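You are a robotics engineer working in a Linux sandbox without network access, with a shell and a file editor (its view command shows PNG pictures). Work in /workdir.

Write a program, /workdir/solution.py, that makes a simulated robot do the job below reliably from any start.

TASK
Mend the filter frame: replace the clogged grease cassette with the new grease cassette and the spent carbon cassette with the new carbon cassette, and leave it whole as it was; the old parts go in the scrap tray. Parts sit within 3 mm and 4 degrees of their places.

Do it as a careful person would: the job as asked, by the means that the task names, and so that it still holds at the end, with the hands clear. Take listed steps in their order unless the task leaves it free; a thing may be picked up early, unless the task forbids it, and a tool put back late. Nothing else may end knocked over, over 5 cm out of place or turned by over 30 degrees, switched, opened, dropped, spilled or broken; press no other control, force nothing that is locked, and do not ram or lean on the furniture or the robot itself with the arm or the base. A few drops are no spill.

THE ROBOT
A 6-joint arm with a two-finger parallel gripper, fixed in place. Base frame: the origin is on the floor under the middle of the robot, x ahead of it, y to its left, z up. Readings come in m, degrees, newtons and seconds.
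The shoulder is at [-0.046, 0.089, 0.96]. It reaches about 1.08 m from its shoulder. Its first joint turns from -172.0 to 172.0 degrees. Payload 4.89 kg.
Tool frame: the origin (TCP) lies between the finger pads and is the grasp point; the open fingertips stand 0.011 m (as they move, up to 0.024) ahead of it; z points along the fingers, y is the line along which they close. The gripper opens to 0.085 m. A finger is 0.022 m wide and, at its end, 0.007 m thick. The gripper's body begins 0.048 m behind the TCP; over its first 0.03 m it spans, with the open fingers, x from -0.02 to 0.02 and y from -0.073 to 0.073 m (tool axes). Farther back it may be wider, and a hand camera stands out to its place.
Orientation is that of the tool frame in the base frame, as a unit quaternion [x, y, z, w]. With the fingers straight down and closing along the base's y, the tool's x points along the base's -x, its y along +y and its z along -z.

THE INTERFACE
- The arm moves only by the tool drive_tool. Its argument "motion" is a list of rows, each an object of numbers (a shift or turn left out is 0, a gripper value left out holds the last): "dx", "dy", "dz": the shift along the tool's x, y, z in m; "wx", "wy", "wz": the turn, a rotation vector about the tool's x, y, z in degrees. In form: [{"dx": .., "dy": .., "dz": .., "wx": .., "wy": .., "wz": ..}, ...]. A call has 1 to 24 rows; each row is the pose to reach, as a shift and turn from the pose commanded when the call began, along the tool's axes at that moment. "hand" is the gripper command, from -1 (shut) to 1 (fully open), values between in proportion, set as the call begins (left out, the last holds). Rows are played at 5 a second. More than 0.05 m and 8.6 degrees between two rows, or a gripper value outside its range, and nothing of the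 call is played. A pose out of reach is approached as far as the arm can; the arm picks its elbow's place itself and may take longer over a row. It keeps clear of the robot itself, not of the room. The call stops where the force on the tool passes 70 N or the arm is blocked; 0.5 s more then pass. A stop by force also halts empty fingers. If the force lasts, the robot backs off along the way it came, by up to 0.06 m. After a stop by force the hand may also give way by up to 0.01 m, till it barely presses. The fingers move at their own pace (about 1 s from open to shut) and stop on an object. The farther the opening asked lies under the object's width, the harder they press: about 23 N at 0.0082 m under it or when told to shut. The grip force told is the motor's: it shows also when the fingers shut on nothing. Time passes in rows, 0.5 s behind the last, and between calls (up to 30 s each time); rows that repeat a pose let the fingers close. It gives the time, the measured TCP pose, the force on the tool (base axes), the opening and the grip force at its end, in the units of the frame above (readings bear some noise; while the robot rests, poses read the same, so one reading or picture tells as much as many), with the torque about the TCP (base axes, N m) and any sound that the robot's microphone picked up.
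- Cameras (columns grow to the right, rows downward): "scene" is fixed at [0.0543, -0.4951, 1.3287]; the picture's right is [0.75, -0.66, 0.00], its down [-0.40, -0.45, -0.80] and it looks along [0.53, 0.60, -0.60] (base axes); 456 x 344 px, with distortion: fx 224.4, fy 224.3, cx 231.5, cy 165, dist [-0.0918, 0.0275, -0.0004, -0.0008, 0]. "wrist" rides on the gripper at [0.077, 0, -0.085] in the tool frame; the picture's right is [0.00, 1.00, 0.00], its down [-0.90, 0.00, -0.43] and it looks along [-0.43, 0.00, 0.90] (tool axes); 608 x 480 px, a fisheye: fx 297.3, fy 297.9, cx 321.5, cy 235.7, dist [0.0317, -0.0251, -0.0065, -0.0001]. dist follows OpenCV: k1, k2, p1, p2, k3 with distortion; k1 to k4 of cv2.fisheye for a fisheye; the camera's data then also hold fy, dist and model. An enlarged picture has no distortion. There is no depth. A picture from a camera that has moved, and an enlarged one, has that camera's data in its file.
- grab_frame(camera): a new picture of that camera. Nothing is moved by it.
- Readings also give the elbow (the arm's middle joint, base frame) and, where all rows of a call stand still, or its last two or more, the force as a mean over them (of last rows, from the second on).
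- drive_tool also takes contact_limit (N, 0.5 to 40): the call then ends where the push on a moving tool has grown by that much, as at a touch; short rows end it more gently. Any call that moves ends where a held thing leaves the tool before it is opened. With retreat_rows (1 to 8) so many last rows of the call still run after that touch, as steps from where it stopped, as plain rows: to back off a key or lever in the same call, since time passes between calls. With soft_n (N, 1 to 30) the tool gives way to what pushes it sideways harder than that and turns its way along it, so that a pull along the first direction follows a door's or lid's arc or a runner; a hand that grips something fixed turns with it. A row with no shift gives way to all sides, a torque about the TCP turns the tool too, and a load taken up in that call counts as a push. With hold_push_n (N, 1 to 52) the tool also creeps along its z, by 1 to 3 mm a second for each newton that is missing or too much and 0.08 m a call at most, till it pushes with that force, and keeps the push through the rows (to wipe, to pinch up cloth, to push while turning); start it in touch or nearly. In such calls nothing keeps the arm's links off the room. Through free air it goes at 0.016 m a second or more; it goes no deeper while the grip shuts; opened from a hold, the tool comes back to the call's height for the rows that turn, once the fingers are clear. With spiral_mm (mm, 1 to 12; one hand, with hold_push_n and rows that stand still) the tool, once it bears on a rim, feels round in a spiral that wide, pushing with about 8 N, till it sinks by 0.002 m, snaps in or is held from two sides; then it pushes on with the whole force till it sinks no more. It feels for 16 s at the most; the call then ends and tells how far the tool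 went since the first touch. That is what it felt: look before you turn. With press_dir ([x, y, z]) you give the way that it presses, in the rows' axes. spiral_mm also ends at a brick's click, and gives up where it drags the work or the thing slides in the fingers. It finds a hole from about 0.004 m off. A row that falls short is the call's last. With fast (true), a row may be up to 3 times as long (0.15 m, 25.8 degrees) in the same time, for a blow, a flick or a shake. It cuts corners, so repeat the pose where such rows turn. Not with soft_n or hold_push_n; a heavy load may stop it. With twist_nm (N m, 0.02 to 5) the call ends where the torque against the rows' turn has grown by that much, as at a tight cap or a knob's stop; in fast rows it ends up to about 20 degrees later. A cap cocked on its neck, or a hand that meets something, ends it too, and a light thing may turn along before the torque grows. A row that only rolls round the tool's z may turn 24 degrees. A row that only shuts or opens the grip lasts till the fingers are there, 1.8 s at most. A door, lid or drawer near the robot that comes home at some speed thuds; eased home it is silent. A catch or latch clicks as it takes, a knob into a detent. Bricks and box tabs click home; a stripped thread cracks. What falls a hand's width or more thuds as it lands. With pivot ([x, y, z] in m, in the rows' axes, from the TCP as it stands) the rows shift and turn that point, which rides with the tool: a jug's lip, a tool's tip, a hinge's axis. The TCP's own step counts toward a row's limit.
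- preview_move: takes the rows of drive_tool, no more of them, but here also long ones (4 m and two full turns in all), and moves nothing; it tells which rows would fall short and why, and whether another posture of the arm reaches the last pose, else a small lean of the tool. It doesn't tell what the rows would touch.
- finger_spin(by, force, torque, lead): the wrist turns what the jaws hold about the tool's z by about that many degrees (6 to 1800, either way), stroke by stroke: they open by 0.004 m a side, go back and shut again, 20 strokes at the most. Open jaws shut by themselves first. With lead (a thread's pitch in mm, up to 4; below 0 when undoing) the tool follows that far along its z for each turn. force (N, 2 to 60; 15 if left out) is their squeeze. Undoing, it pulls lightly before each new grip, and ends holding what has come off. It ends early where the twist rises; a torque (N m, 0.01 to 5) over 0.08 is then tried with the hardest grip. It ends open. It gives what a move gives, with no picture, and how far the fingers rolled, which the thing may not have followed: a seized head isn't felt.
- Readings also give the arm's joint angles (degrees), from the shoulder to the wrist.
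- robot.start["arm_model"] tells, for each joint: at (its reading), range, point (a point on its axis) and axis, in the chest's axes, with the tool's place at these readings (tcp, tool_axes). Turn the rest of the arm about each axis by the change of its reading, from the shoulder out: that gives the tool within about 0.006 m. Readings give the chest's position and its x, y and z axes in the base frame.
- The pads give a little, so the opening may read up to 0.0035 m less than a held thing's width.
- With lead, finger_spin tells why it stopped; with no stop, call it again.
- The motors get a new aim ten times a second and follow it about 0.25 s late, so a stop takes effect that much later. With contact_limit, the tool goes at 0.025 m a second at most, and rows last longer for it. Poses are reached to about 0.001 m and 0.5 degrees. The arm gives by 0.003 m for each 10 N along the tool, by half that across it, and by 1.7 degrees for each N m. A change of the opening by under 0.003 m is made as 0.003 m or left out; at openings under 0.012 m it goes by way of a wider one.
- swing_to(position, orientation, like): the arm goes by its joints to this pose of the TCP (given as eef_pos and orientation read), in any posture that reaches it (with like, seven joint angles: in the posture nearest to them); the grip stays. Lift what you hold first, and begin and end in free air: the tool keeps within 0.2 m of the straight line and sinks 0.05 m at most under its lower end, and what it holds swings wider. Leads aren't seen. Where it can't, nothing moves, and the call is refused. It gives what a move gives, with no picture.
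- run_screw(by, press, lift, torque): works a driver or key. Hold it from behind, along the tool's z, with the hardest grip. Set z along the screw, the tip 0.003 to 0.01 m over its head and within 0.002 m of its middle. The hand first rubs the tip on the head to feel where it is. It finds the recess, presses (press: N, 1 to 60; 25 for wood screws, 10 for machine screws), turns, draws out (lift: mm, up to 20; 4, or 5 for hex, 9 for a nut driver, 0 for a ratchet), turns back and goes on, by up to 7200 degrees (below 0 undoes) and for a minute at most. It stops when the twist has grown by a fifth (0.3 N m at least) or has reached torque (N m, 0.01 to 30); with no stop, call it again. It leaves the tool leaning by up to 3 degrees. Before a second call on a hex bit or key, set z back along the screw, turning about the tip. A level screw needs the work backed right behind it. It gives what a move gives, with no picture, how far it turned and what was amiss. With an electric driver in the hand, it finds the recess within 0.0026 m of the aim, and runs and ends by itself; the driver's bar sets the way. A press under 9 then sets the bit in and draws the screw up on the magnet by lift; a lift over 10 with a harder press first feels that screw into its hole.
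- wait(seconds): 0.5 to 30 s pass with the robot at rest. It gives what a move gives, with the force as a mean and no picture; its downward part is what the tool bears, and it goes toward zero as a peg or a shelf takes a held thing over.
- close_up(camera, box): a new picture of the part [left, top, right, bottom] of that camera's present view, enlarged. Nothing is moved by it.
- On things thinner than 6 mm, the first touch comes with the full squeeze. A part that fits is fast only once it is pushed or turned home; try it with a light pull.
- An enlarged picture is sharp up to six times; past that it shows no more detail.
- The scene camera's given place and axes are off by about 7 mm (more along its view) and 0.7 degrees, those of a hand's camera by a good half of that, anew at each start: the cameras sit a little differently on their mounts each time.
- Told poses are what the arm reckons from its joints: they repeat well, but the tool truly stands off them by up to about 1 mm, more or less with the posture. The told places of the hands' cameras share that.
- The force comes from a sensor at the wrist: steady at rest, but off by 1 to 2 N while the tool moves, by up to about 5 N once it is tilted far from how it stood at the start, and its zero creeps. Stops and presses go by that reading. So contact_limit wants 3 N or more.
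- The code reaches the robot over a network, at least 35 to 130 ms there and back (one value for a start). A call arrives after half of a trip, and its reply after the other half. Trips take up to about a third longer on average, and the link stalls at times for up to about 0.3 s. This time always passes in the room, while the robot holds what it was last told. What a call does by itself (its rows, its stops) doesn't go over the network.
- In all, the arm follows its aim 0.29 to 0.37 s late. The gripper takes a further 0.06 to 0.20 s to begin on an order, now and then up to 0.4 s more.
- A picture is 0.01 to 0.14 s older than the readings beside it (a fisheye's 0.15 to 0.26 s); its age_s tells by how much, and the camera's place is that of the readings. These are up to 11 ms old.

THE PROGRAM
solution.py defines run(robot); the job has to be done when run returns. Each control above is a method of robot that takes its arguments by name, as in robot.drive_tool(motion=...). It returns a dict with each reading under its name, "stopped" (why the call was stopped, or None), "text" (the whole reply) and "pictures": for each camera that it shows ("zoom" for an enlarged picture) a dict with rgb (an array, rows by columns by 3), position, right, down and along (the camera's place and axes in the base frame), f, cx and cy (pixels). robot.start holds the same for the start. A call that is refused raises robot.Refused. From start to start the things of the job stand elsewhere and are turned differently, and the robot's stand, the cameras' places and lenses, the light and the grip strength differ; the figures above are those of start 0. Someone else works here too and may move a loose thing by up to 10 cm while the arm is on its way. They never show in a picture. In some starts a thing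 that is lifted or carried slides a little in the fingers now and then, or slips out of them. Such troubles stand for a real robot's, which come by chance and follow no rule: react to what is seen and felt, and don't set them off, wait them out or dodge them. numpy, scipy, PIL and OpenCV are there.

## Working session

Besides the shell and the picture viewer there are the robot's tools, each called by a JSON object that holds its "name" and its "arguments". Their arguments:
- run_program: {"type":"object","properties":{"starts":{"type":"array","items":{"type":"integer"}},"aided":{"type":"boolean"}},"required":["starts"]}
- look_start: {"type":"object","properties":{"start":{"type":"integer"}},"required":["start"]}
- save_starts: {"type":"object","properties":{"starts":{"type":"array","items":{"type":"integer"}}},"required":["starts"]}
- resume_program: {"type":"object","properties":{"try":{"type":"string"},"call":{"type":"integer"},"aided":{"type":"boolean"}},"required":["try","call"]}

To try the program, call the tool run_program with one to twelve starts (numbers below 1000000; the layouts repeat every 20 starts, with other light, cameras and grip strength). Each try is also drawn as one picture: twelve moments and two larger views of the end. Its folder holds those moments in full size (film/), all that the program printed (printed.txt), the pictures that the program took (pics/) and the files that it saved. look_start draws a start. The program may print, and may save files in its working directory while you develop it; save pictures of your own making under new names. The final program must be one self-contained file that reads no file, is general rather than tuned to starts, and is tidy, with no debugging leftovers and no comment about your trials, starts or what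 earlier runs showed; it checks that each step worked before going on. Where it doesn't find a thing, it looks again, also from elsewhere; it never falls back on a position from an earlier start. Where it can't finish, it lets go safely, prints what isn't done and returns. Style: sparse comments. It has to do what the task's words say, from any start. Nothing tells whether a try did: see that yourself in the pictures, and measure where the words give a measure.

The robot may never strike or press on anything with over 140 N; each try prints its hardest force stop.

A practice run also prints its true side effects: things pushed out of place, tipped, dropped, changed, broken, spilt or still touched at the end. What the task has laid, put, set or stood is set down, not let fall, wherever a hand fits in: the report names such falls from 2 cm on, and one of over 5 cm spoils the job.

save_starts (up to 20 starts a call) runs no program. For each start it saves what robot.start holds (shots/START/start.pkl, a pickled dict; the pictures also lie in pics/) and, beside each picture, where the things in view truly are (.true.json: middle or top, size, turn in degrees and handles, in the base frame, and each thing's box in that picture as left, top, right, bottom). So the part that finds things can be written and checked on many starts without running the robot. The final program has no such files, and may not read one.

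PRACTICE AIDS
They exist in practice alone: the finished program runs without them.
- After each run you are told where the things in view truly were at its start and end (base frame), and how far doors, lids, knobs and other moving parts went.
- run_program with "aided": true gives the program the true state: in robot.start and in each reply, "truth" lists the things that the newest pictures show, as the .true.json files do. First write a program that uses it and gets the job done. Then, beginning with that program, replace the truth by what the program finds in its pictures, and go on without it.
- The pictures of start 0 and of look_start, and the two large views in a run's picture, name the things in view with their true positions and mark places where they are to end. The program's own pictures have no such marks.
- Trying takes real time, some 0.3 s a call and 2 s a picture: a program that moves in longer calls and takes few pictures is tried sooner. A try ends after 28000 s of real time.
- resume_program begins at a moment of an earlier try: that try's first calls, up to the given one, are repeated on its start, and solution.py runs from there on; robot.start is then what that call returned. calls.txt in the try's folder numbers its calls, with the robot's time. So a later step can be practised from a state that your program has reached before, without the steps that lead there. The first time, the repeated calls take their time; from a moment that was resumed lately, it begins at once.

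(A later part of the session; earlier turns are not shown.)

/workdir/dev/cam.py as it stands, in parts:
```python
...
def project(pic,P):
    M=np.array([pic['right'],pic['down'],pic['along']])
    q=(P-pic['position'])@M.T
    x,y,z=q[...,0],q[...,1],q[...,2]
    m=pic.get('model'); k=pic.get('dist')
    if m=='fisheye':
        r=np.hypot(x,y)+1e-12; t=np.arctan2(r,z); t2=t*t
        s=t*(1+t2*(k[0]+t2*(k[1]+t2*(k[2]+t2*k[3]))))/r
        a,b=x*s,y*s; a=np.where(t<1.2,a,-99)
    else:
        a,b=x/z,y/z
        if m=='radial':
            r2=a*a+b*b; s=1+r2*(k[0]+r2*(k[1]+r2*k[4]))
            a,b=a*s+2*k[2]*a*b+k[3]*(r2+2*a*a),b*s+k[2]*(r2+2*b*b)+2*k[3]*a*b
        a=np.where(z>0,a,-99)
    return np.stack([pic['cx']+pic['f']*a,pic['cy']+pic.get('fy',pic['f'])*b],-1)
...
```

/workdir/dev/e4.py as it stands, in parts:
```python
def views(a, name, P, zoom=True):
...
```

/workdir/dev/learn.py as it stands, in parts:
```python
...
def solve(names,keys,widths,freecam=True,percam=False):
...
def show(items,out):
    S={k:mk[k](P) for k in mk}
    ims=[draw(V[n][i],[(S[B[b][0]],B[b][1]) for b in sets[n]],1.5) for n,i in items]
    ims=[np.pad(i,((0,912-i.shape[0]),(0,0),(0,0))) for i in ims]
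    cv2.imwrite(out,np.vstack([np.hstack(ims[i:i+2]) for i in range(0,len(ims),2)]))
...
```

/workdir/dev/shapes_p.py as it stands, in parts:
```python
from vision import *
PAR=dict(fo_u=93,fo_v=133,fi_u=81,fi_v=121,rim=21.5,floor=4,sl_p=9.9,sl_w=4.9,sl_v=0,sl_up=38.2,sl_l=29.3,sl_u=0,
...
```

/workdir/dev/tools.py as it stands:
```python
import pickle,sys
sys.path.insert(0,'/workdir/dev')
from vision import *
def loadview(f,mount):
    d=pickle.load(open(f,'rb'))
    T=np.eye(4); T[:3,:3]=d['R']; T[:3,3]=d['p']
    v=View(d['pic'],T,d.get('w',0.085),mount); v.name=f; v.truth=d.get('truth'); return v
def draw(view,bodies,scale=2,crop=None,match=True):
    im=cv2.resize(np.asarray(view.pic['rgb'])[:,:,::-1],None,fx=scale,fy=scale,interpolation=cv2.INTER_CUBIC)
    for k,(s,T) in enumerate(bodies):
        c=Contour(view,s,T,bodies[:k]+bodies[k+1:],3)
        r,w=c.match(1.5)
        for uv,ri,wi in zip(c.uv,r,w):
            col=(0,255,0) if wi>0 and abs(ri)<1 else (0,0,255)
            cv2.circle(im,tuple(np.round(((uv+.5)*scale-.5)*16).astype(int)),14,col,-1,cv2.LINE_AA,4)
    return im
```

View /workdir/pics/m1.png

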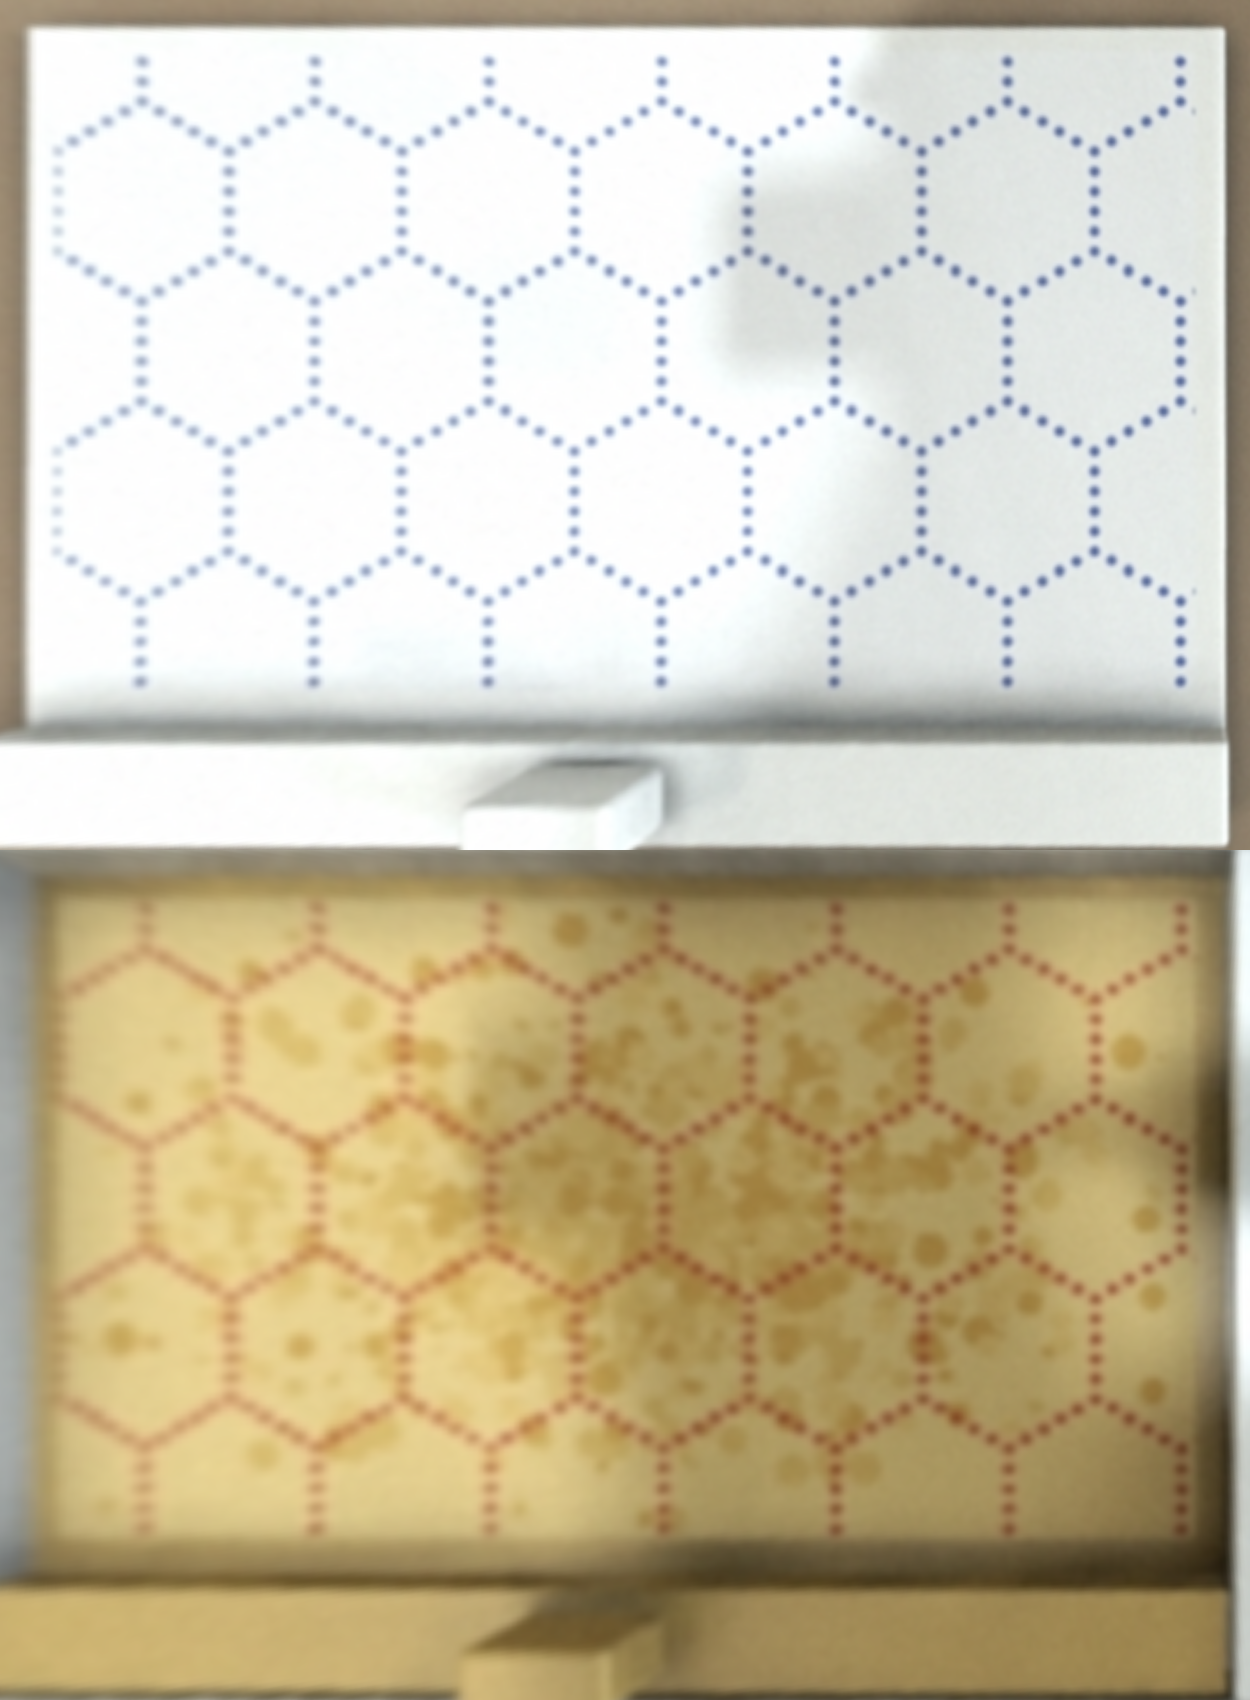

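```bash
cd /workdir/dev; cp vision.py vision_old.py; sed -i 's/from vision import/from vision_old import/' shapes_p.py; cat > vision.py <<'E'
"""Mends the filter frame: strips it, scraps the two old cassettes and rebuilds it with the new ones."""
import cv2
import numpy as np
from scipy.spatial.transform import Rotation

MM = 0.001
EX, EY, EZ = np.eye(3)


# ---------------------------------------------------------------- poses (4 x 4, metres and degrees)

def pose(p=(0, 0, 0), yaw=0.0, pitch=0.0, roll=0.0):
    T = np.eye(4)
    T[:3, :3] = Rotation.from_euler('ZYX', [yaw, pitch, roll], degrees=True).as_matrix()
    T[:3, 3] = p
    return T


def inv(T):
    return np.linalg.inv(T)


def apply(T, P):
    return np.asarray(P) @ T[:3, :3].T + T[:3, 3]


def yaw_of(T):
    return np.degrees(np.arctan2(-T[0, 1], T[1, 1]))


def tilt_of(T):
    return np.degrees(np.arccos(min(1.0, abs(T[2, 2]))))


def wrap(angle, period=360.0):
    return (angle + period / 2) % period - period / 2


def twist(x):
    T = np.eye(4)
    T[:3, :3] = Rotation.from_rotvec(x[3:]).as_matrix()
    T[:3, 3] = x[:3]
    return T


def untwist(T):
    return np.r_[T[:3, 3], Rotation.from_matrix(T[:3, :3]).as_rotvec()]


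def spread(*mm_and_degrees):
    s = np.array(mm_and_degrees, float)
    return np.r_[s[:3] * MM, np.radians(s[3:])]


# ---------------------------------------------------------------- edge models of the parts

# Colour axes, and for each tone the axes along which a part may differ from what lies beside it.
AXES = np.array([[.33, .34, .33], [-.33, -.34, -.33], [-.7, 0, .7], [.7, 0, -.7], [.8, -.8, 0], [-.8, .8, 0]], np.float32)
BRIGHT, DARK, BLUE, YELLOW, RED, GREEN, PALE, ANY = range(8)
TONES = np.vstack([np.eye(6), [1, 0, 1, 0, 0, 0], [1, 1, 1, 1, 0, 0]]).astype(np.float32)
NONE, PAINT = -1, 1e6


class Shape:
    """Edge samples and solid boxes, given in mm: x to the frame's flap, y across, z up from the underside.

    A sample lies between a face and the side that looks outward. Its tone holds where it is a silhouette,
    its crease tone where the side shows too. Key samples serve the wide search."""

    def __init__(self):
        self.rows, self.solids = [], []

    def edge(self, p, q, face, out, tone, crease=NONE, depth=0.0, radius=0.0, step=4.0, weight=1.0, key=False):
        p, q = np.array(p, float), np.array(q, float)
        n = max(1, int(np.linalg.norm(q - p) / step + 0.4))
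        for s in (np.arange(n) + 0.5) / n:
            self.rows.append(((p + s * (q - p)) * MM, face, out, tone, crease, depth * MM, radius * MM, weight, key))

    def line(self, p, q, out, tone, face=EZ, **kw):
        self.edge(p, q, face, out, tone, tone, PAINT, **kw)

    @staticmethod
    def sides(lo, hi, z, trim=1.0):
        for k in (0, 1):
            for corner, sign in ((lo, -1), (hi, 1)):
                p, q = np.array([lo[0] + trim, lo[1] + trim, z]), np.array([hi[0] - trim, hi[1] - trim, z])
                p[k] = q[k] = corner[k]
                yield p, q, np.eye(3)[k] * sign

    def solid(self, lo, hi, T=np.eye(4)):
        self.solids.append((inv(T), np.array(lo) * MM, np.array(hi) * MM))

    def slab(self, lo, hi, tone, crease=NONE, trim=1.0, **kw):
        self.solid(lo, hi)
        for p, q, out in self.sides(lo, hi, hi[2], trim):
            self.edge(p, q, EZ, out, tone, crease, hi[2] - lo[2], key=True, **kw)
        for p, q, out in self.sides(lo, hi, lo[2] + 1, trim):
            self.edge(p, q, out, -EZ, PALE if tone == BRIGHT else tone, weight=0.5, **kw)

    def tab(self, lo, hi, tone, weight, standing=True, radius=2.0):
        self.solid(lo, hi)
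        lo, hi = np.array(lo, float) + radius, np.array(hi, float) - radius
        faces = [(k, s) for k in range(3) for s in (-1, 1) if not (standing and (k, s) == (2, -1))]
        for i, a in faces:
            for j, b in faces:
                if i != j:
                    p, q = lo.copy(), hi.copy()
                    p[i] = q[i] = (hi if a > 0 else lo)[i]
                    p[j] = q[j] = (hi if b > 0 else lo)[j]
                    self.edge(p, q, np.eye(3)[i] * a, np.eye(3)[j] * b, tone, radius=radius, step=2.5, weight=weight,
                              key=(i, a) == (2, 1) and tone != ANY)

    def done(self, half_x, half_y):
        self.points, self.face, self.out, self.tone, self.crease, self.depth, self.radius, self.weight, self.key = (
            np.array(column) for column in zip(*self.rows))
        self.corners = np.array([[1, 1, 0], [1, -1, 0], [-1, -1, 0], [-1, 1, 0]]) * [half_x, half_y, 0] * MM
        return self


def frame_shape():
    s = Shape()
    for sign in (-1, 1):
        s.solid((sign * 87 - 6, -133, 0), (sign * 87 + 6, 133, 21))
        s.solid((-93, sign * 127 - 6, 0), (93, sign * 127 + 6, 21))
        for y in (-103, -27, 27, 103):
            s.solid((sign * 87 - 5, y - 5.5, 21), (sign * 87 + 5, y + 5.5, 28))
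    for p, q, out in s.sides((-93, -133), (93, 133), 21.1):
        if out[0] <= 0:
            s.edge(p, q, EZ, out, BRIGHT, BRIGHT, 21, key=True)
    for p, q, out in s.sides((-81, -121), (81, 121), 21.1):
        s.line(p, q, -out, BRIGHT, key=True)
    for i in range(4):
        for j in range(23):
            x, y = (i - 1.5) * 38.03 + 0.1, (j - 11) * 9.81 + 0.1
            for p, q, out in s.sides((x - 14.76, y - 2.5), (x + 14.76, y + 2.5), 3.9):
                s.line(p, q, out, DARK, step=24, weight=0.6)
    flap = pose((0.1021, 0, 0.0225), pitch=-70.1)
    s.solid((-3, -133, -2.5), (61.6, 133, 0), flap)
    for lo, hi, sign in (((0, -133.3), (61.6, 133.3), 1), ((12.2, -39.2), (38.9, 39.2), -1)):
        for p, q, out in s.sides(lo, hi, 0):
            if sign < 0 or out[0] >= 0:
                s.line(apply(flap, p * MM) / MM, apply(flap, q * MM) / MM, sign * flap[:3, :3] @ out, PALE,
                       face=flap[:3, 2], weight=0.3)
    return s.done(93, 133)


def grease_shape(tone, dots):
    s = Shape()
    s.slab((-63, -120, 0), (80, 120, 4.6), tone)
    s.slab((-80, -120, 0), (-60, 120, 15.7), tone, BRIGHT)
    s.rows = [r for r in s.rows if not (abs(r[0][0] + 63 * MM) < 1e-6 and abs(r[0][1]) < 119.5 * MM)]
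    s.tab((-75.9, -13, 14), (-64, 13, 38), ANY, 0.3)
    for k in range(14):
        for start in range(-85 + 30 * (k % 2), 80, 60):
            a = np.array([start, 114 - 17.32 * k, 5.0])
            b = a + 20 * EX
            for p, step in ((a, (4, 0, 0)), (b, (2, -3.464, 0)), (a, (-2, -3.464, 0))):
                across = np.cross(step, EZ) / 4
                for dot in p + np.outer((1, 2, 3, 4), step):
                    if -53 < dot[0] < 74 and abs(dot[1]) < 112:
                        for sign in (-1, 1):
                            s.line(dot + sign * 1.1 * across, dot + sign * 1.1 * across, sign * across, dots, weight=0.5)
    return s.done(80, 120)


def carbon_shape(tone, detail):
    s = Shape()
    s.slab((-69, -120, 0), (69, 120, 7.3), tone)
    s.solid((-69, -9, 0), (69, 9, 11))
    for p, q, out in s.sides((-69, -8.9), (69, 8.9), 11):
        s.edge(p, q, EZ, out, ANY, weight=detail)
    s.tab((-25, -4.8, 9), (25, 4.8, 31), ANY, detail)
    return s.done(69, 120)


def grid_shape():
    s = Shape()
    s.slab((-69, -55, 0), (69, 55, 3), PALE)
    s.rows = [r for r in s.rows if r[2][2] >= 0]
    s.tab((-19.9, -4.9, 2), (19.9, 4.9, 21), BLUE, 1.5)
    xs, ys = np.arange(-4, 5) * 17.25, np.arange(-3.5, 4) * 15.68
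    for i in range(8):
        for j in range(7):
            lo = max(xs[i] + 1.2, -64.8), max(ys[j] + 1.2, -50.8)
            hi = min(xs[i + 1] - 1.2, 64.8), min(ys[j + 1] - 1.2, 50.8)
            for p, q, out in s.sides(lo, hi, 3, trim=2):
                s.edge(p, q, EZ, -out, PALE, step=6, weight=0.7)
    return s.done(69, 55)


def retainer_shape():
    s = Shape()
    for y in (-38, 38):
        s.solid((-92, y - 1, 1), (92, y + 1, 3))
        for sign in (-1, 1):
            s.line((-90, y, 2), (90, y, 2), sign * EY, ANY, radius=1.2, weight=0.6, key=True)
            s.line((sign * 91.5, y, 2), (sign * 91.5, y, 2), sign * EX, ANY)
    s.tab((-5.9, -23.8, 29.7), (5.9, 23.8, 41.8), RED, 2.0, standing=False)
    return s.done(92, 40)


def tray_shape():
    s = Shape()
    s.slab((-190, -145, 0), (190, 145, 40), GREEN, trim=20, step=8)
    s.solids = []
    for sign in (-1, 1):
        s.solid((sign * 188 - 2, -145, 0), (sign * 188 + 2, 145, 40))
        s.solid((-190, sign * 143 - 2, 0), (190, sign * 143 + 2, 40))
    return s.done(190, 145)


def hand_shape(width):
    s = Shape()
    w = width / MM / 2
    back = 13 * (w / 42.5) ** 3
    for sign in (-1, 1):
        for x, thick, z0, z1 in ((13, 10, -20, 25.5), (15, 17, -30, 8), (21, 24, -70, -9)):
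            y0, y1 = sorted((sign * (w - 1.5), sign * (w + thick)))
            s.solid((-x, y0, z0), (x, y1, z1 - back))
    s.solid((-22, -75, -100), (22, 75, -40))
    return s


# ---------------------------------------------------------------- pictures and pose fitting

class View:
    """A wrist picture; mount is the shared correction to the told place of the camera."""

    def __init__(self, pic, tool, width, mount):
        self.pic, self.tool, self.mount = pic, tool, mount
        self.hand = (hand_shape(width), tool)
        self.told = np.eye(4)
        self.told[:3] = np.array([pic['right'], pic['down'], pic['along'], pic['position']]).T
        self.told[:3, :3] = Rotation.from_matrix(self.told[:3, :3]).as_matrix()
        self.image = cv2.GaussianBlur(np.asarray(pic['rgb'], np.float32), (0, 0), 0.6)

    @property
    def camera(self):
        return self.told @ self.mount

    def project(self, P):
        pic, q = self.pic, apply(inv(self.camera), P)
        r = np.hypot(q[..., 0], q[..., 1]) + 1e-12
        t = np.arctan2(r, q[..., 2])
        k, t2 = pic['dist'], np.minimum(t, 1.2) ** 2
        d = t * (1 + t2 * (k[0] + t2 * (k[1] + t2 * (k[2] + t2 * k[3]))))
        uv = q[..., :2] * (d / r)[..., None] * [pic['f'], pic['fy']] + [pic['cx'], pic['cy']]
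        h, w = self.image.shape[:2]
        return uv, (t < 1.05) & (uv[..., 0] > 3) & (uv[..., 0] < w - 4) & (uv[..., 1] > 3) & (uv[..., 1] < h - 4)

    def sample(self, uv):
        uv = uv.astype(np.float32)
        return cv2.remap(self.image, uv[..., 0], uv[..., 1], cv2.INTER_CUBIC, borderMode=cv2.BORDER_REPLICATE)

    def hidden(self, P, bodies):
        hit = np.zeros(P.shape[:-1], bool)
        for shape, T in bodies:
            to_body = inv(T)
            for local, lo, hi in shape.solids:
                M = local @ to_body
                eye = apply(M, self.camera[:3, 3])
                ray = apply(M, P) - eye + 1e-12
                a, b = (lo - eye) / ray, (hi - eye) / ray
                near, far = np.minimum(a, b).max(-1), np.maximum(a, b).min(-1)
                hit |= (near < far) & (near < 1) & (far > 0)
        return hit

    def plan(self, xs, ys, z, bodies=()):
        """The plane at height z seen from straight above, and where it shows."""
        P = np.stack(np.broadcast_arrays(xs[:, None], ys[None], z), -1)
        uv, inside = self.project(P)
        hidden = self.hidden(P[::2, ::2], [self.hand, *bodies]).repeat(2, 0).repeat(2, 1)[:len(xs), :len(ys)]
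        return self.sample(uv), inside & ~hidden


class Contour:
    """The visible edge samples of a posed shape in one view, with the edge strength across each."""

    def __init__(self, view, shape, T, others, reach):
        P, A, B = apply(T, shape.points), shape.face @ T[:3, :3].T, shape.out @ T[:3, :3].T
        v = view.camera[:3, 3] - P
        dist = np.linalg.norm(v, axis=1)
        v /= dist[:, None]
        a, b = (A * v).sum(1), (B * v).sum(1)
        side_shows = (b > 0) & (shape.depth < PAINT * MM)
        wide = (shape.crease != NONE) & (shape.depth * b * view.pic['f'] / dist > 3.5)
        m = (a[:, None] * B - b[:, None] * A) / (np.hypot(a, b)[:, None] + 1e-9)
        P = P + m * shape.radius[:, None]
        uv, inside = view.project(P)
        i = np.flatnonzero(inside & (a > 0.02) & (~side_shows | wide))
        P, m, v, uv = P[i], m[i], v[i], uv[i]
        seen = ~view.hidden(P + 0.3 * MM * m + 1.5 * MM * v, [(shape, T)])
        seen &= ~view.hidden(P + 2.5 * MM * v + 1.2 * MM * np.array([m, -m]), [view.hand, *others]).any(0)
        i, P, m, uv = i[seen], P[seen], m[seen], uv[seen]
        D = np.stack([view.project(P + 1e-5 * e)[0] - uv for e in (EX, EY, EZ)], -1) / 1e-5
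        along = np.einsum('nij,nj->ni', D, np.cross(A[i], B[i]))
        along /= np.linalg.norm(along, axis=1, keepdims=True) + 1e-9
        n = along[:, ::-1] * [1, -1]
        n *= np.sign(np.einsum('ni,nij,nj->n', n, D, m))[:, None]
        self.index, self.points, self.uv, self.weight = i, P, uv, shape.weight[i]
        self.crosswise = np.abs(shape.out[i, 1] + shape.face[i, 1]) > 0.7
        self.gain = np.einsum('ni,nij->nj', n, D)
        steps = np.arange(-reach - 0.5, reach + 0.6, 0.5)
        self.steps = steps[1:-1]
        s = self.strength = np.zeros((len(i), len(self.steps)), np.float32)
        if len(i):
            line = uv[:, None] + steps[:, None] * n[:, None]
            profile = sum(view.sample(line + k * along[:, None]) for k in (-0.8, 0, 0.8)) / 3
            tone = TONES[np.where(side_shows[i], shape.crease[i], shape.tone[i])]
            s[:] = (((profile[:, :-2] - profile[:, 2:]) @ AXES.T) * tone[:, None]).max(-1).clip(0)
        top = np.zeros(s.shape, bool)
        top[:, 1:-1] = (s[:, 1:-1] >= s[:, :-2]) & (s[:, 1:-1] > s[:, 2:]) & (s[:, 1:-1] > 2)
        self.peaks = top * s / (s + 7)

    def jacobian(self, anchor):
        """Pixels that each sample moves across its edge for a twist of the body about the anchor."""
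        R = anchor[:3, :3]
        return np.hstack([self.gain @ R, np.cross(self.points - anchor[:3, 3], self.gain) @ R])

    def match(self, width):
        s = self.strength
        k = (self.peaks * s ** 0.5 * np.exp(-0.5 * (self.steps / width) ** 2)).argmax(1).clip(1, len(self.steps) - 2)
        rows = np.arange(len(k))
        left, mid, right = (s[rows, k + d] for d in (-1, 0, 1))
        offset = self.steps[k] + ((left - right) / np.minimum(left - 2 * mid + right, -1e-6) / 4).clip(-0.25, 0.25)
        return offset, self.peaks[rows, k] / (1 + (offset / (0.7 * width)) ** 4)


def scatter(contours, anchor, sigma, rng):
    """The twist within about 2.5 sigma that puts most samples on edges, by a narrowing random search."""
    J = np.vstack([c.jacobian(anchor) for c in contours])
    peaks, weight = np.vstack([c.peaks for c in contours]), np.concatenate([c.weight for c in contours])
    keep = np.argsort(rng.exponential(size=len(weight)) / weight)[:350]
    J, peaks = J[keep].astype(np.float32), peaks[keep] * weight[keep, None] ** 0.5
    rows, last = np.arange(len(keep)), peaks.shape[1] - 1
    scale = np.maximum(np.sqrt((J ** 2).mean(0)), 1e-6)
    x = rng.uniform(-2.5, 2.5, (6000, 6)) * sigma
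    x[:1500] *= rng.uniform(0, 1, (1500, 1))
    for width in (5.0, 3.0, 2.0, 1.5):
        soft = peaks.copy()
        for d in range(1, int(2 * width)):
            fade = 1 - d / (2 * width)
            soft[:, d:] = np.maximum(soft[:, d:], fade * peaks[:, :-d])
            soft[:, :-d] = np.maximum(soft[:, :-d], fade * peaks[:, d:])
        soft[:, [0, -1]] = 0
        k = (2 * x.astype(np.float32) @ J.T + last / 2 + 0.5).clip(0, last).astype(int)
        score = soft[rows, k].mean(1) * np.exp(-0.004 * ((x / sigma) ** 2).sum(1))
        best = x[np.argsort(-score)[:60]]
        x = np.vstack([best, best.repeat(50, 0) + rng.normal(size=(3000, 6)) * np.minimum(0.25 * width / scale, 0.5 * sigma)])
    return best[0]


def fit(views, shape, T, others, sigma, anchor=None):
    """Refines a pose that is uncertain by sigma about the anchor. Returns it with its quality, 0 to 1."""
    anchor = T if anchor is None else anchor
    local, x = inv(anchor) @ T, np.zeros(6)
    rng = np.random.default_rng(0)

    def contours(reach):
        return [Contour(view, shape, anchor @ twist(x) @ local, others, reach) for view in views]

    for part in (1.0, 0.3):
        found = contours(40 if part == 1 else 14)
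        if sum(len(c.points) for c in found) < 20:
            return T, 0.0
        x = untwist(twist(x) @ twist(scatter(found, anchor @ twist(x), sigma * part, rng)))
    for width in (2.5, 1.8, 1.4, 1.2):
        H, g = np.diag(4 / sigma ** 2), -4 * x / sigma ** 2
        found = contours(5)
        for c in found:
            (r, w), J = c.match(width), c.jacobian(anchor @ twist(x))
            H, g = H + J.T @ (J * (w * c.weight)[:, None]), g + J.T @ (w * c.weight * r)
        x = untwist(twist(x) @ twist(np.linalg.solve(H, g)))
    found = contours(3)
    w, weight, crosswise = (np.concatenate(a) for a in zip(*[(c.match(1.6)[1], c.weight, c.crosswise) for c in found]))
    quality = min((w * weight)[k].sum() / (weight[k].sum() + 2) for k in (crosswise, ~crosswise))
    return anchor @ twist(x) @ local, quality


def sweep(view, shape, centre, radius, others=(), count=6):
    """Level poses within a radius of the centre at which the shape's key edges show, best first."""
    cell, pad = 2.5 * MM, int(np.abs(shape.corners).sum(1).max() / (2.5 * MM)) + 2
    n = int(radius / cell)
    xs, ys = (c + np.arange(-n - pad, n + pad + 1) * cell for c in centre[:2])
    key = np.flatnonzero(shape.key)
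    key = key[np.argsort(np.random.default_rng(0).exponential(size=len(key)) / shape.weight[key])[:100]]
    P = shape.points[key] + shape.out[key] * shape.radius[key, None]
    levels = np.round(P[:, 2] / (8 * MM)).astype(int)
    facing = np.degrees(np.arctan2(shape.out[key, 1], shape.out[key, 0]))
    maps = {}
    for level in set(levels):
        image, shows = view.plan(xs, ys, centre[2] + P[levels == level, 2].mean(), others)
        shows = cv2.erode(shows.astype(np.uint8), np.ones((3, 3))) > 0
        gx, gy = (cv2.Sobel(image, cv2.CV_32F, *d, scale=0.25) @ AXES.T for d in ((0, 1), (1, 0)))
        for tone in set(shape.tone[key][levels == level]):
            ux, uy = gx[..., TONES[tone] > 0], gy[..., TONES[tone] > 0]
            for k in range(16):
                c, s = np.cos(k * np.pi / 8), np.sin(k * np.pi / 8)
                r = (-(ux * c + uy * s) - 1.2 * np.abs(uy * c - ux * s)).max(-1).clip(0)
                r = cv2.GaussianBlur(cv2.dilate(r / (r + 12), np.ones((3, 3))), (3, 3), 0.7)
                maps[level, tone, k] = np.where(shows, r, 0.2).astype(np.float32)
    best, best_yaw = np.zeros((2, 2 * n + 1, 2 * n + 1), np.float32)
    for yaw in np.arange(-180, 180, 3.0):
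        total = np.zeros_like(best)
        at = np.round(apply(pose(yaw=yaw), P)[:, :2] / cell).astype(int) + pad
        for (i, j), level, tone, angle in zip(at, levels, shape.tone[key], facing + yaw):
            total += maps[level, tone, int(round(angle / 22.5)) % 16][i:i + 2 * n + 1, j:j + 2 * n + 1]
        best_yaw[total > best] = yaw
        best = np.maximum(best, total)
    found = []
    for _ in range(count):
        i, j = np.unravel_index(best.argmax(), best.shape)
        found.append(pose((xs[i + pad], ys[j + pad], centre[2]), best_yaw[i, j]))
        best[max(0, i - 6):i + 7, max(0, j - 6):j + 7] = 0
    return found


def calibrate(views, bodies):
    """Solves for the camera's mount and the level poses of still bodies that several views show."""
    mount, poses = views[0].mount, [T for _, T in bodies]
    for width in (3.0, 2.5, 2.0, 1.5, 1.2):
        n = 6 + 4 * len(bodies)
        firm = np.r_[10 / spread(3, 3, 3, 0.4, 0.4, 0.4) ** 2, np.full(n - 6, 1e3)]
        H, g = np.diag(firm), -firm * np.r_[untwist(mount), np.zeros(n - 6)]
        for view in views:
            for k, (shape, _) in enumerate(bodies):
                others = [(s, T) for j, ((s, _), T) in enumerate(zip(bodies, poses)) if j != k]
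                c = Contour(view, shape, poses[k], others, 6)
                (r, w), J = c.match(width), np.zeros((len(c.points), n))
                J[:, :6] = -c.jacobian(view.camera)
                J[:, 6 + 4 * k:10 + 4 * k] = c.jacobian(poses[k])[:, [0, 1, 2, 5]]
                H, g = H + J.T @ (J * (w * c.weight)[:, None]), g + J.T @ (w * c.weight * r)
        x = np.linalg.solve(H, g)
        mount[:] = mount @ twist(x[:6])
        poses = [T @ twist(np.r_[y[:3], 0, 0, y[3]]) for T, y in zip(poses, x[6:].reshape(-1, 4))]
    return poses
E
cat >> tools.py <<'E'
SH=dict(F=frame_shape(),E=grease_shape(BRIGHT,DARK),Eo=grease_shape(YELLOW,RED),C=carbon_shape(DARK,0.1),Co=carbon_shape(ANY,0.7),G=grid_shape(),R=retainer_shape(),T=tray_shape())
def fmt(T): 
    e=Rotation.from_matrix(T[:3,:3]).as_euler('ZYX',degrees=True)
    return '[%.1f %.1f %.1f] yaw %.2f p %.2f r %.2f'%(*(T[:3,3]*1000),*e)
E
cat > t1.py <<'E'
from tools import *
import time
mount=np.eye(4)
for n in('over0','over1'):
    v=loadview(f'/workdir/runs/005_start17/{n}.pkl',mount)
    for k,z in (('F',.75),('T',.75),('E',.75),('C',.75),('R',.773),('G',.769)):
        t=time.time(); c=sweep(v,SH[k],(0.65,0.15,z),0.5); t1=time.time()-t
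        print(n,k,'%.1fs'%t1)
        for T in c[:4]:
            t=time.time(); T2,q=fit([v],SH[k],T,[],spread(3,3,6,.3,.3,1.5)); print('   ',fmt(T),'->',fmt(T2),'q %.2f %.2fs'%(q,time.time()-t))
E
python3 t1.py
```

```text
over0 F 0.5s
    [605.0 247.5 750.0] yaw 0.00 p 0.00 r 0.00 -> [604.5 248.3 751.1] yaw 0.05 p 0.03 r 0.01 q 0.56 0.12s
    [647.5 245.0 750.0] yaw -180.00 p 0.00 r 0.00 -> [646.7 248.2 752.6] yaw 180.00 p 0.11 r -0.00 q 0.41 0.11s
    [630.0 247.5 750.0] yaw -180.00 p 0.00 r 0.00 -> [631.1 248.3 749.3] yaw -179.94 p -0.02 r 0.00 q 0.32 0.11s
    [580.0 250.0 750.0] yaw -180.00 p 0.00 r 0.00 -> [582.7 248.4 749.2] yaw -179.89 p -0.04 r 0.01 q 0.29 0.11s
over0 T 0.5s
    [687.5 537.5 750.0] yaw -180.00 p 0.00 r 0.00 -> [688.9 539.4 751.6] yaw 179.74 p -0.02 r -0.03 q 0.32 0.03s
    [705.0 540.0 750.0] yaw 0.00 p 0.00 r 0.00 -> [701.7 540.1 751.4] yaw -0.40 p 0.00 r -0.02 q 0.15 0.03s
    [722.5 540.0 750.0] yaw 0.00 p 0.00 r 0.00 -> [722.5 540.6 750.4] yaw -0.30 p 0.01 r -0.01 q 0.00 0.03s
    [640.0 540.0 750.0] yaw -180.00 p 0.00 r 0.00 -> [640.0 540.6 750.8] yaw 179.75 p -0.01 r 0.00 q 0.00 0.03s
over0 E 0.6s
    [582.5 -62.5 750.0] yaw 0.00 p 0.00 r 0.00 -> [583.3 -64.5 747.7] yaw 0.02 p 0.01 r 0.06 q 0.47 0.10s
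    [625.0 195.0 750.0] yaw -90.00 p 0.00 r 0.00 -> [626.2 190.4 743.2] yaw -89.77 p -0.01 r 0.04 q 0.26 0.10s
    [587.5 235.0 750.0] yaw -180.00 p 0.00 r 0.00 -> [588.6 233.6 754.7] yaw -179.87 p 0.01 r 0.02 q 0.37 0.10s
    [587.5 262.5 750.0] yaw -180.00 p 0.00 r 0.00 -> [588.6 263.4 754.7] yaw -179.97 p 0.03 r -0.02 q 0.35 0.10s
over0 C 0.5s
    [617.5 247.5 750.0] yaw -180.00 p 0.00 r 0.00 -> [618.2 252.3 753.9] yaw 179.99 p -0.00 r -0.01 q 0.70 0.06s
    [592.5 250.0 750.0] yaw 0.00 p 0.00 r 0.00 -> [593.5 248.3 770.0] yaw 0.11 p 0.00 r 0.01 q 0.63 0.05s
    [557.5 247.5 750.0] yaw -180.00 p 0.00 r 0.00 -> [559.3 248.0 766.7] yaw 180.00 p -0.01 r -0.00 q 0.42 0.06s
    [635.0 250.0 750.0] yaw 0.00 p 0.00 r 0.00 -> [633.5 252.5 754.7] yaw -0.06 p 0.00 r 0.01 q 0.55 0.05s
over0 R 0.6s
    [605.0 182.5 773.0] yaw 0.00 p 0.00 r 0.00 -> [605.4 182.3 773.2] yaw -0.45 p 0.01 r -0.02 q 0.60 0.05s
    [605.0 315.0 773.0] yaw 0.00 p 0.00 r 0.00 -> [605.1 313.4 772.0] yaw 0.07 p 0.00 r -0.00 q 0.58 0.04s
    [605.0 297.5 773.0] yaw 0.00 p 0.00 r 0.00 -> [605.0 299.9 773.5] yaw 0.11 p 0.02 r -0.00 q 0.47 0.04s
    [605.0 165.0 773.0] yaw -9.00 p 0.00 r 0.00 -> [604.7 169.7 769.8] yaw -5.36 p 0.00 r -0.00 q 0.41 0.05s
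over0 G 0.5s
    [580.0 327.5 769.0] yaw 0.00 p 0.00 r 0.00 -> [580.3 327.2 767.9] yaw 0.24 p -0.00 r -0.03 q 0.52 0.05s
    [582.5 170.0 769.0] yaw 0.00 p 0.00 r 0.00 -> [580.5 169.5 768.8] yaw -0.22 p -0.01 r 0.03 q 0.40 0.05s
    [597.5 190.0 769.0] yaw -90.00 p 0.00 r 0.00 -> [597.6 194.4 755.8] yaw -90.04 p 0.01 r 0.02 q 0.35 0.05s
    [627.5 327.5 769.0] yaw -180.00 p 0.00 r 0.00 -> [628.9 328.7 761.0] yaw 179.99 p -0.03 r 0.03 q 0.55 0.05s
over1 F 0.5s
    [605.0 247.5 750.0] yaw 0.00 p 0.00 r 0.00 -> [604.6 246.6 750.9] yaw 0.15 p 0.08 r 0.04 q 0.58 0.10s
    [602.5 270.0 750.0] yaw 0.00 p 0.00 r 0.00 -> [604.6 268.8 752.2] yaw 0.15 p 0.05 r 0.19 q 0.28 0.10s
    [627.5 247.5 750.0] yaw -180.00 p 0.00 r 0.00 -> [631.5 248.2 748.3] yaw -179.83 p -0.06 r -0.15 q 0.27 0.11s
    [602.5 225.0 750.0] yaw 0.00 p 0.00 r 0.00 -> [604.6 225.6 750.2] yaw 0.23 p 0.05 r -0.07 q 0.26 0.11s
over1 T 0.5s
    [687.5 515.0 750.0] yaw 0.00 p 0.00 r 0.00 -> [688.2 514.8 746.2] yaw 0.08 p 0.01 r 0.00 q 0.02 0.02s
    [687.5 532.5 750.0] yaw 0.00 p 0.00 r 0.00 -> [688.1 532.6 746.4] yaw 0.04 p 0.02 r -0.00 q 0.04 0.02s
    [687.5 497.5 750.0] yaw -177.00 p 0.00 r 0.00 -> [688.1 497.5 747.4] yaw -178.62 p -0.01 r -0.02 q 0.00 0.02s
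    [690.0 480.0 750.0] yaw 3.00 p 0.00 r 0.00 -> [689.2 479.7 746.4] yaw 1.51 p 0.02 r 0.01 q 0.02 0.03s
over1 E 0.6s
    [582.5 -65.0 750.0] yaw 0.00 p 0.00 r 0.00 -> [584.7 -65.3 749.6] yaw 0.08 p -0.02 r -0.01 q 0.62 0.10s
    [630.0 310.0 750.0] yaw -90.00 p 0.00 r 0.00 -> [631.0 307.9 752.2] yaw -89.92 p -0.13 r 0.05 q 0.32 0.10s
    [630.0 195.0 750.0] yaw 90.00 p 0.00 r 0.00 -> [630.8 191.8 754.1] yaw 89.93 p -0.03 r -0.04 q 0.29 0.10s
    [622.5 272.5 750.0] yaw -180.00 p 0.00 r 0.00 -> [618.1 271.5 754.5] yaw -179.99 p -0.01 r -0.17 q 0.24 0.10s
over1 C 0.5s
    [620.0 257.5 750.0] yaw -180.00 p 0.00 r 0.00 -> [619.3 260.2 749.3] yaw -179.69 p -0.04 r 0.05 q 0.70 0.05s
    [595.0 257.5 750.0] yaw 0.00 p 0.00 r 0.00 -> [592.1 255.2 755.0] yaw 0.04 p 0.01 r 0.06 q 0.44 0.05s
    [817.5 -120.0 750.0] yaw -81.00 p 0.00 r 0.00 -> [820.7 -119.6 746.7] yaw -81.39 p 0.00 r -0.02 q 0.60 0.04s
    [620.0 275.0 750.0] yaw -180.00 p 0.00 r 0.00 -> [619.8 268.0 741.3] yaw -179.56 p 0.01 r 0.00 q 0.63 0.05s
over1 R 0.6s
    [607.5 180.0 773.0] yaw 0.00 p 0.00 r 0.00 -> [605.5 181.6 775.6] yaw -0.15 p -0.01 r 0.02 q 0.66 0.05s
    [605.0 305.0 773.0] yaw 0.00 p 0.00 r 0.00 -> [605.4 305.4 774.2] yaw -0.15 p 0.01 r -0.02 q 0.66 0.05s
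    [605.0 162.5 773.0] yaw -9.00 p 0.00 r 0.00 -> [605.0 169.8 788.9] yaw -5.02 p -0.07 r -0.03 q 0.55 0.05s
    [605.0 322.5 773.0] yaw 171.00 p 0.00 r 0.00 -> [606.1 319.3 762.2] yaw 174.03 p 0.06 r -0.00 q 0.59 0.04s
over1 G 0.5s
    [630.0 325.0 769.0] yaw -180.00 p 0.00 r 0.00 -> [629.5 327.3 768.3] yaw 179.97 p -0.03 r 0.08 q 0.38 0.05s
    [582.5 327.5 769.0] yaw 0.00 p 0.00 r 0.00 -> [581.4 327.4 768.6] yaw 0.02 p -0.01 r -0.09 q 0.44 0.05s
    [565.0 210.0 769.0] yaw -93.00 p 0.00 r 0.00 -> [566.2 211.0 766.7] yaw -91.37 p -0.01 r 0.02 q 0.23 0.05s
    [582.5 170.0 769.0] yaw 0.00 p 0.00 r 0.00 -> [581.6 168.2 769.6] yaw -0.13 p -0.00 r -0.00 q 0.40 0.05s
```

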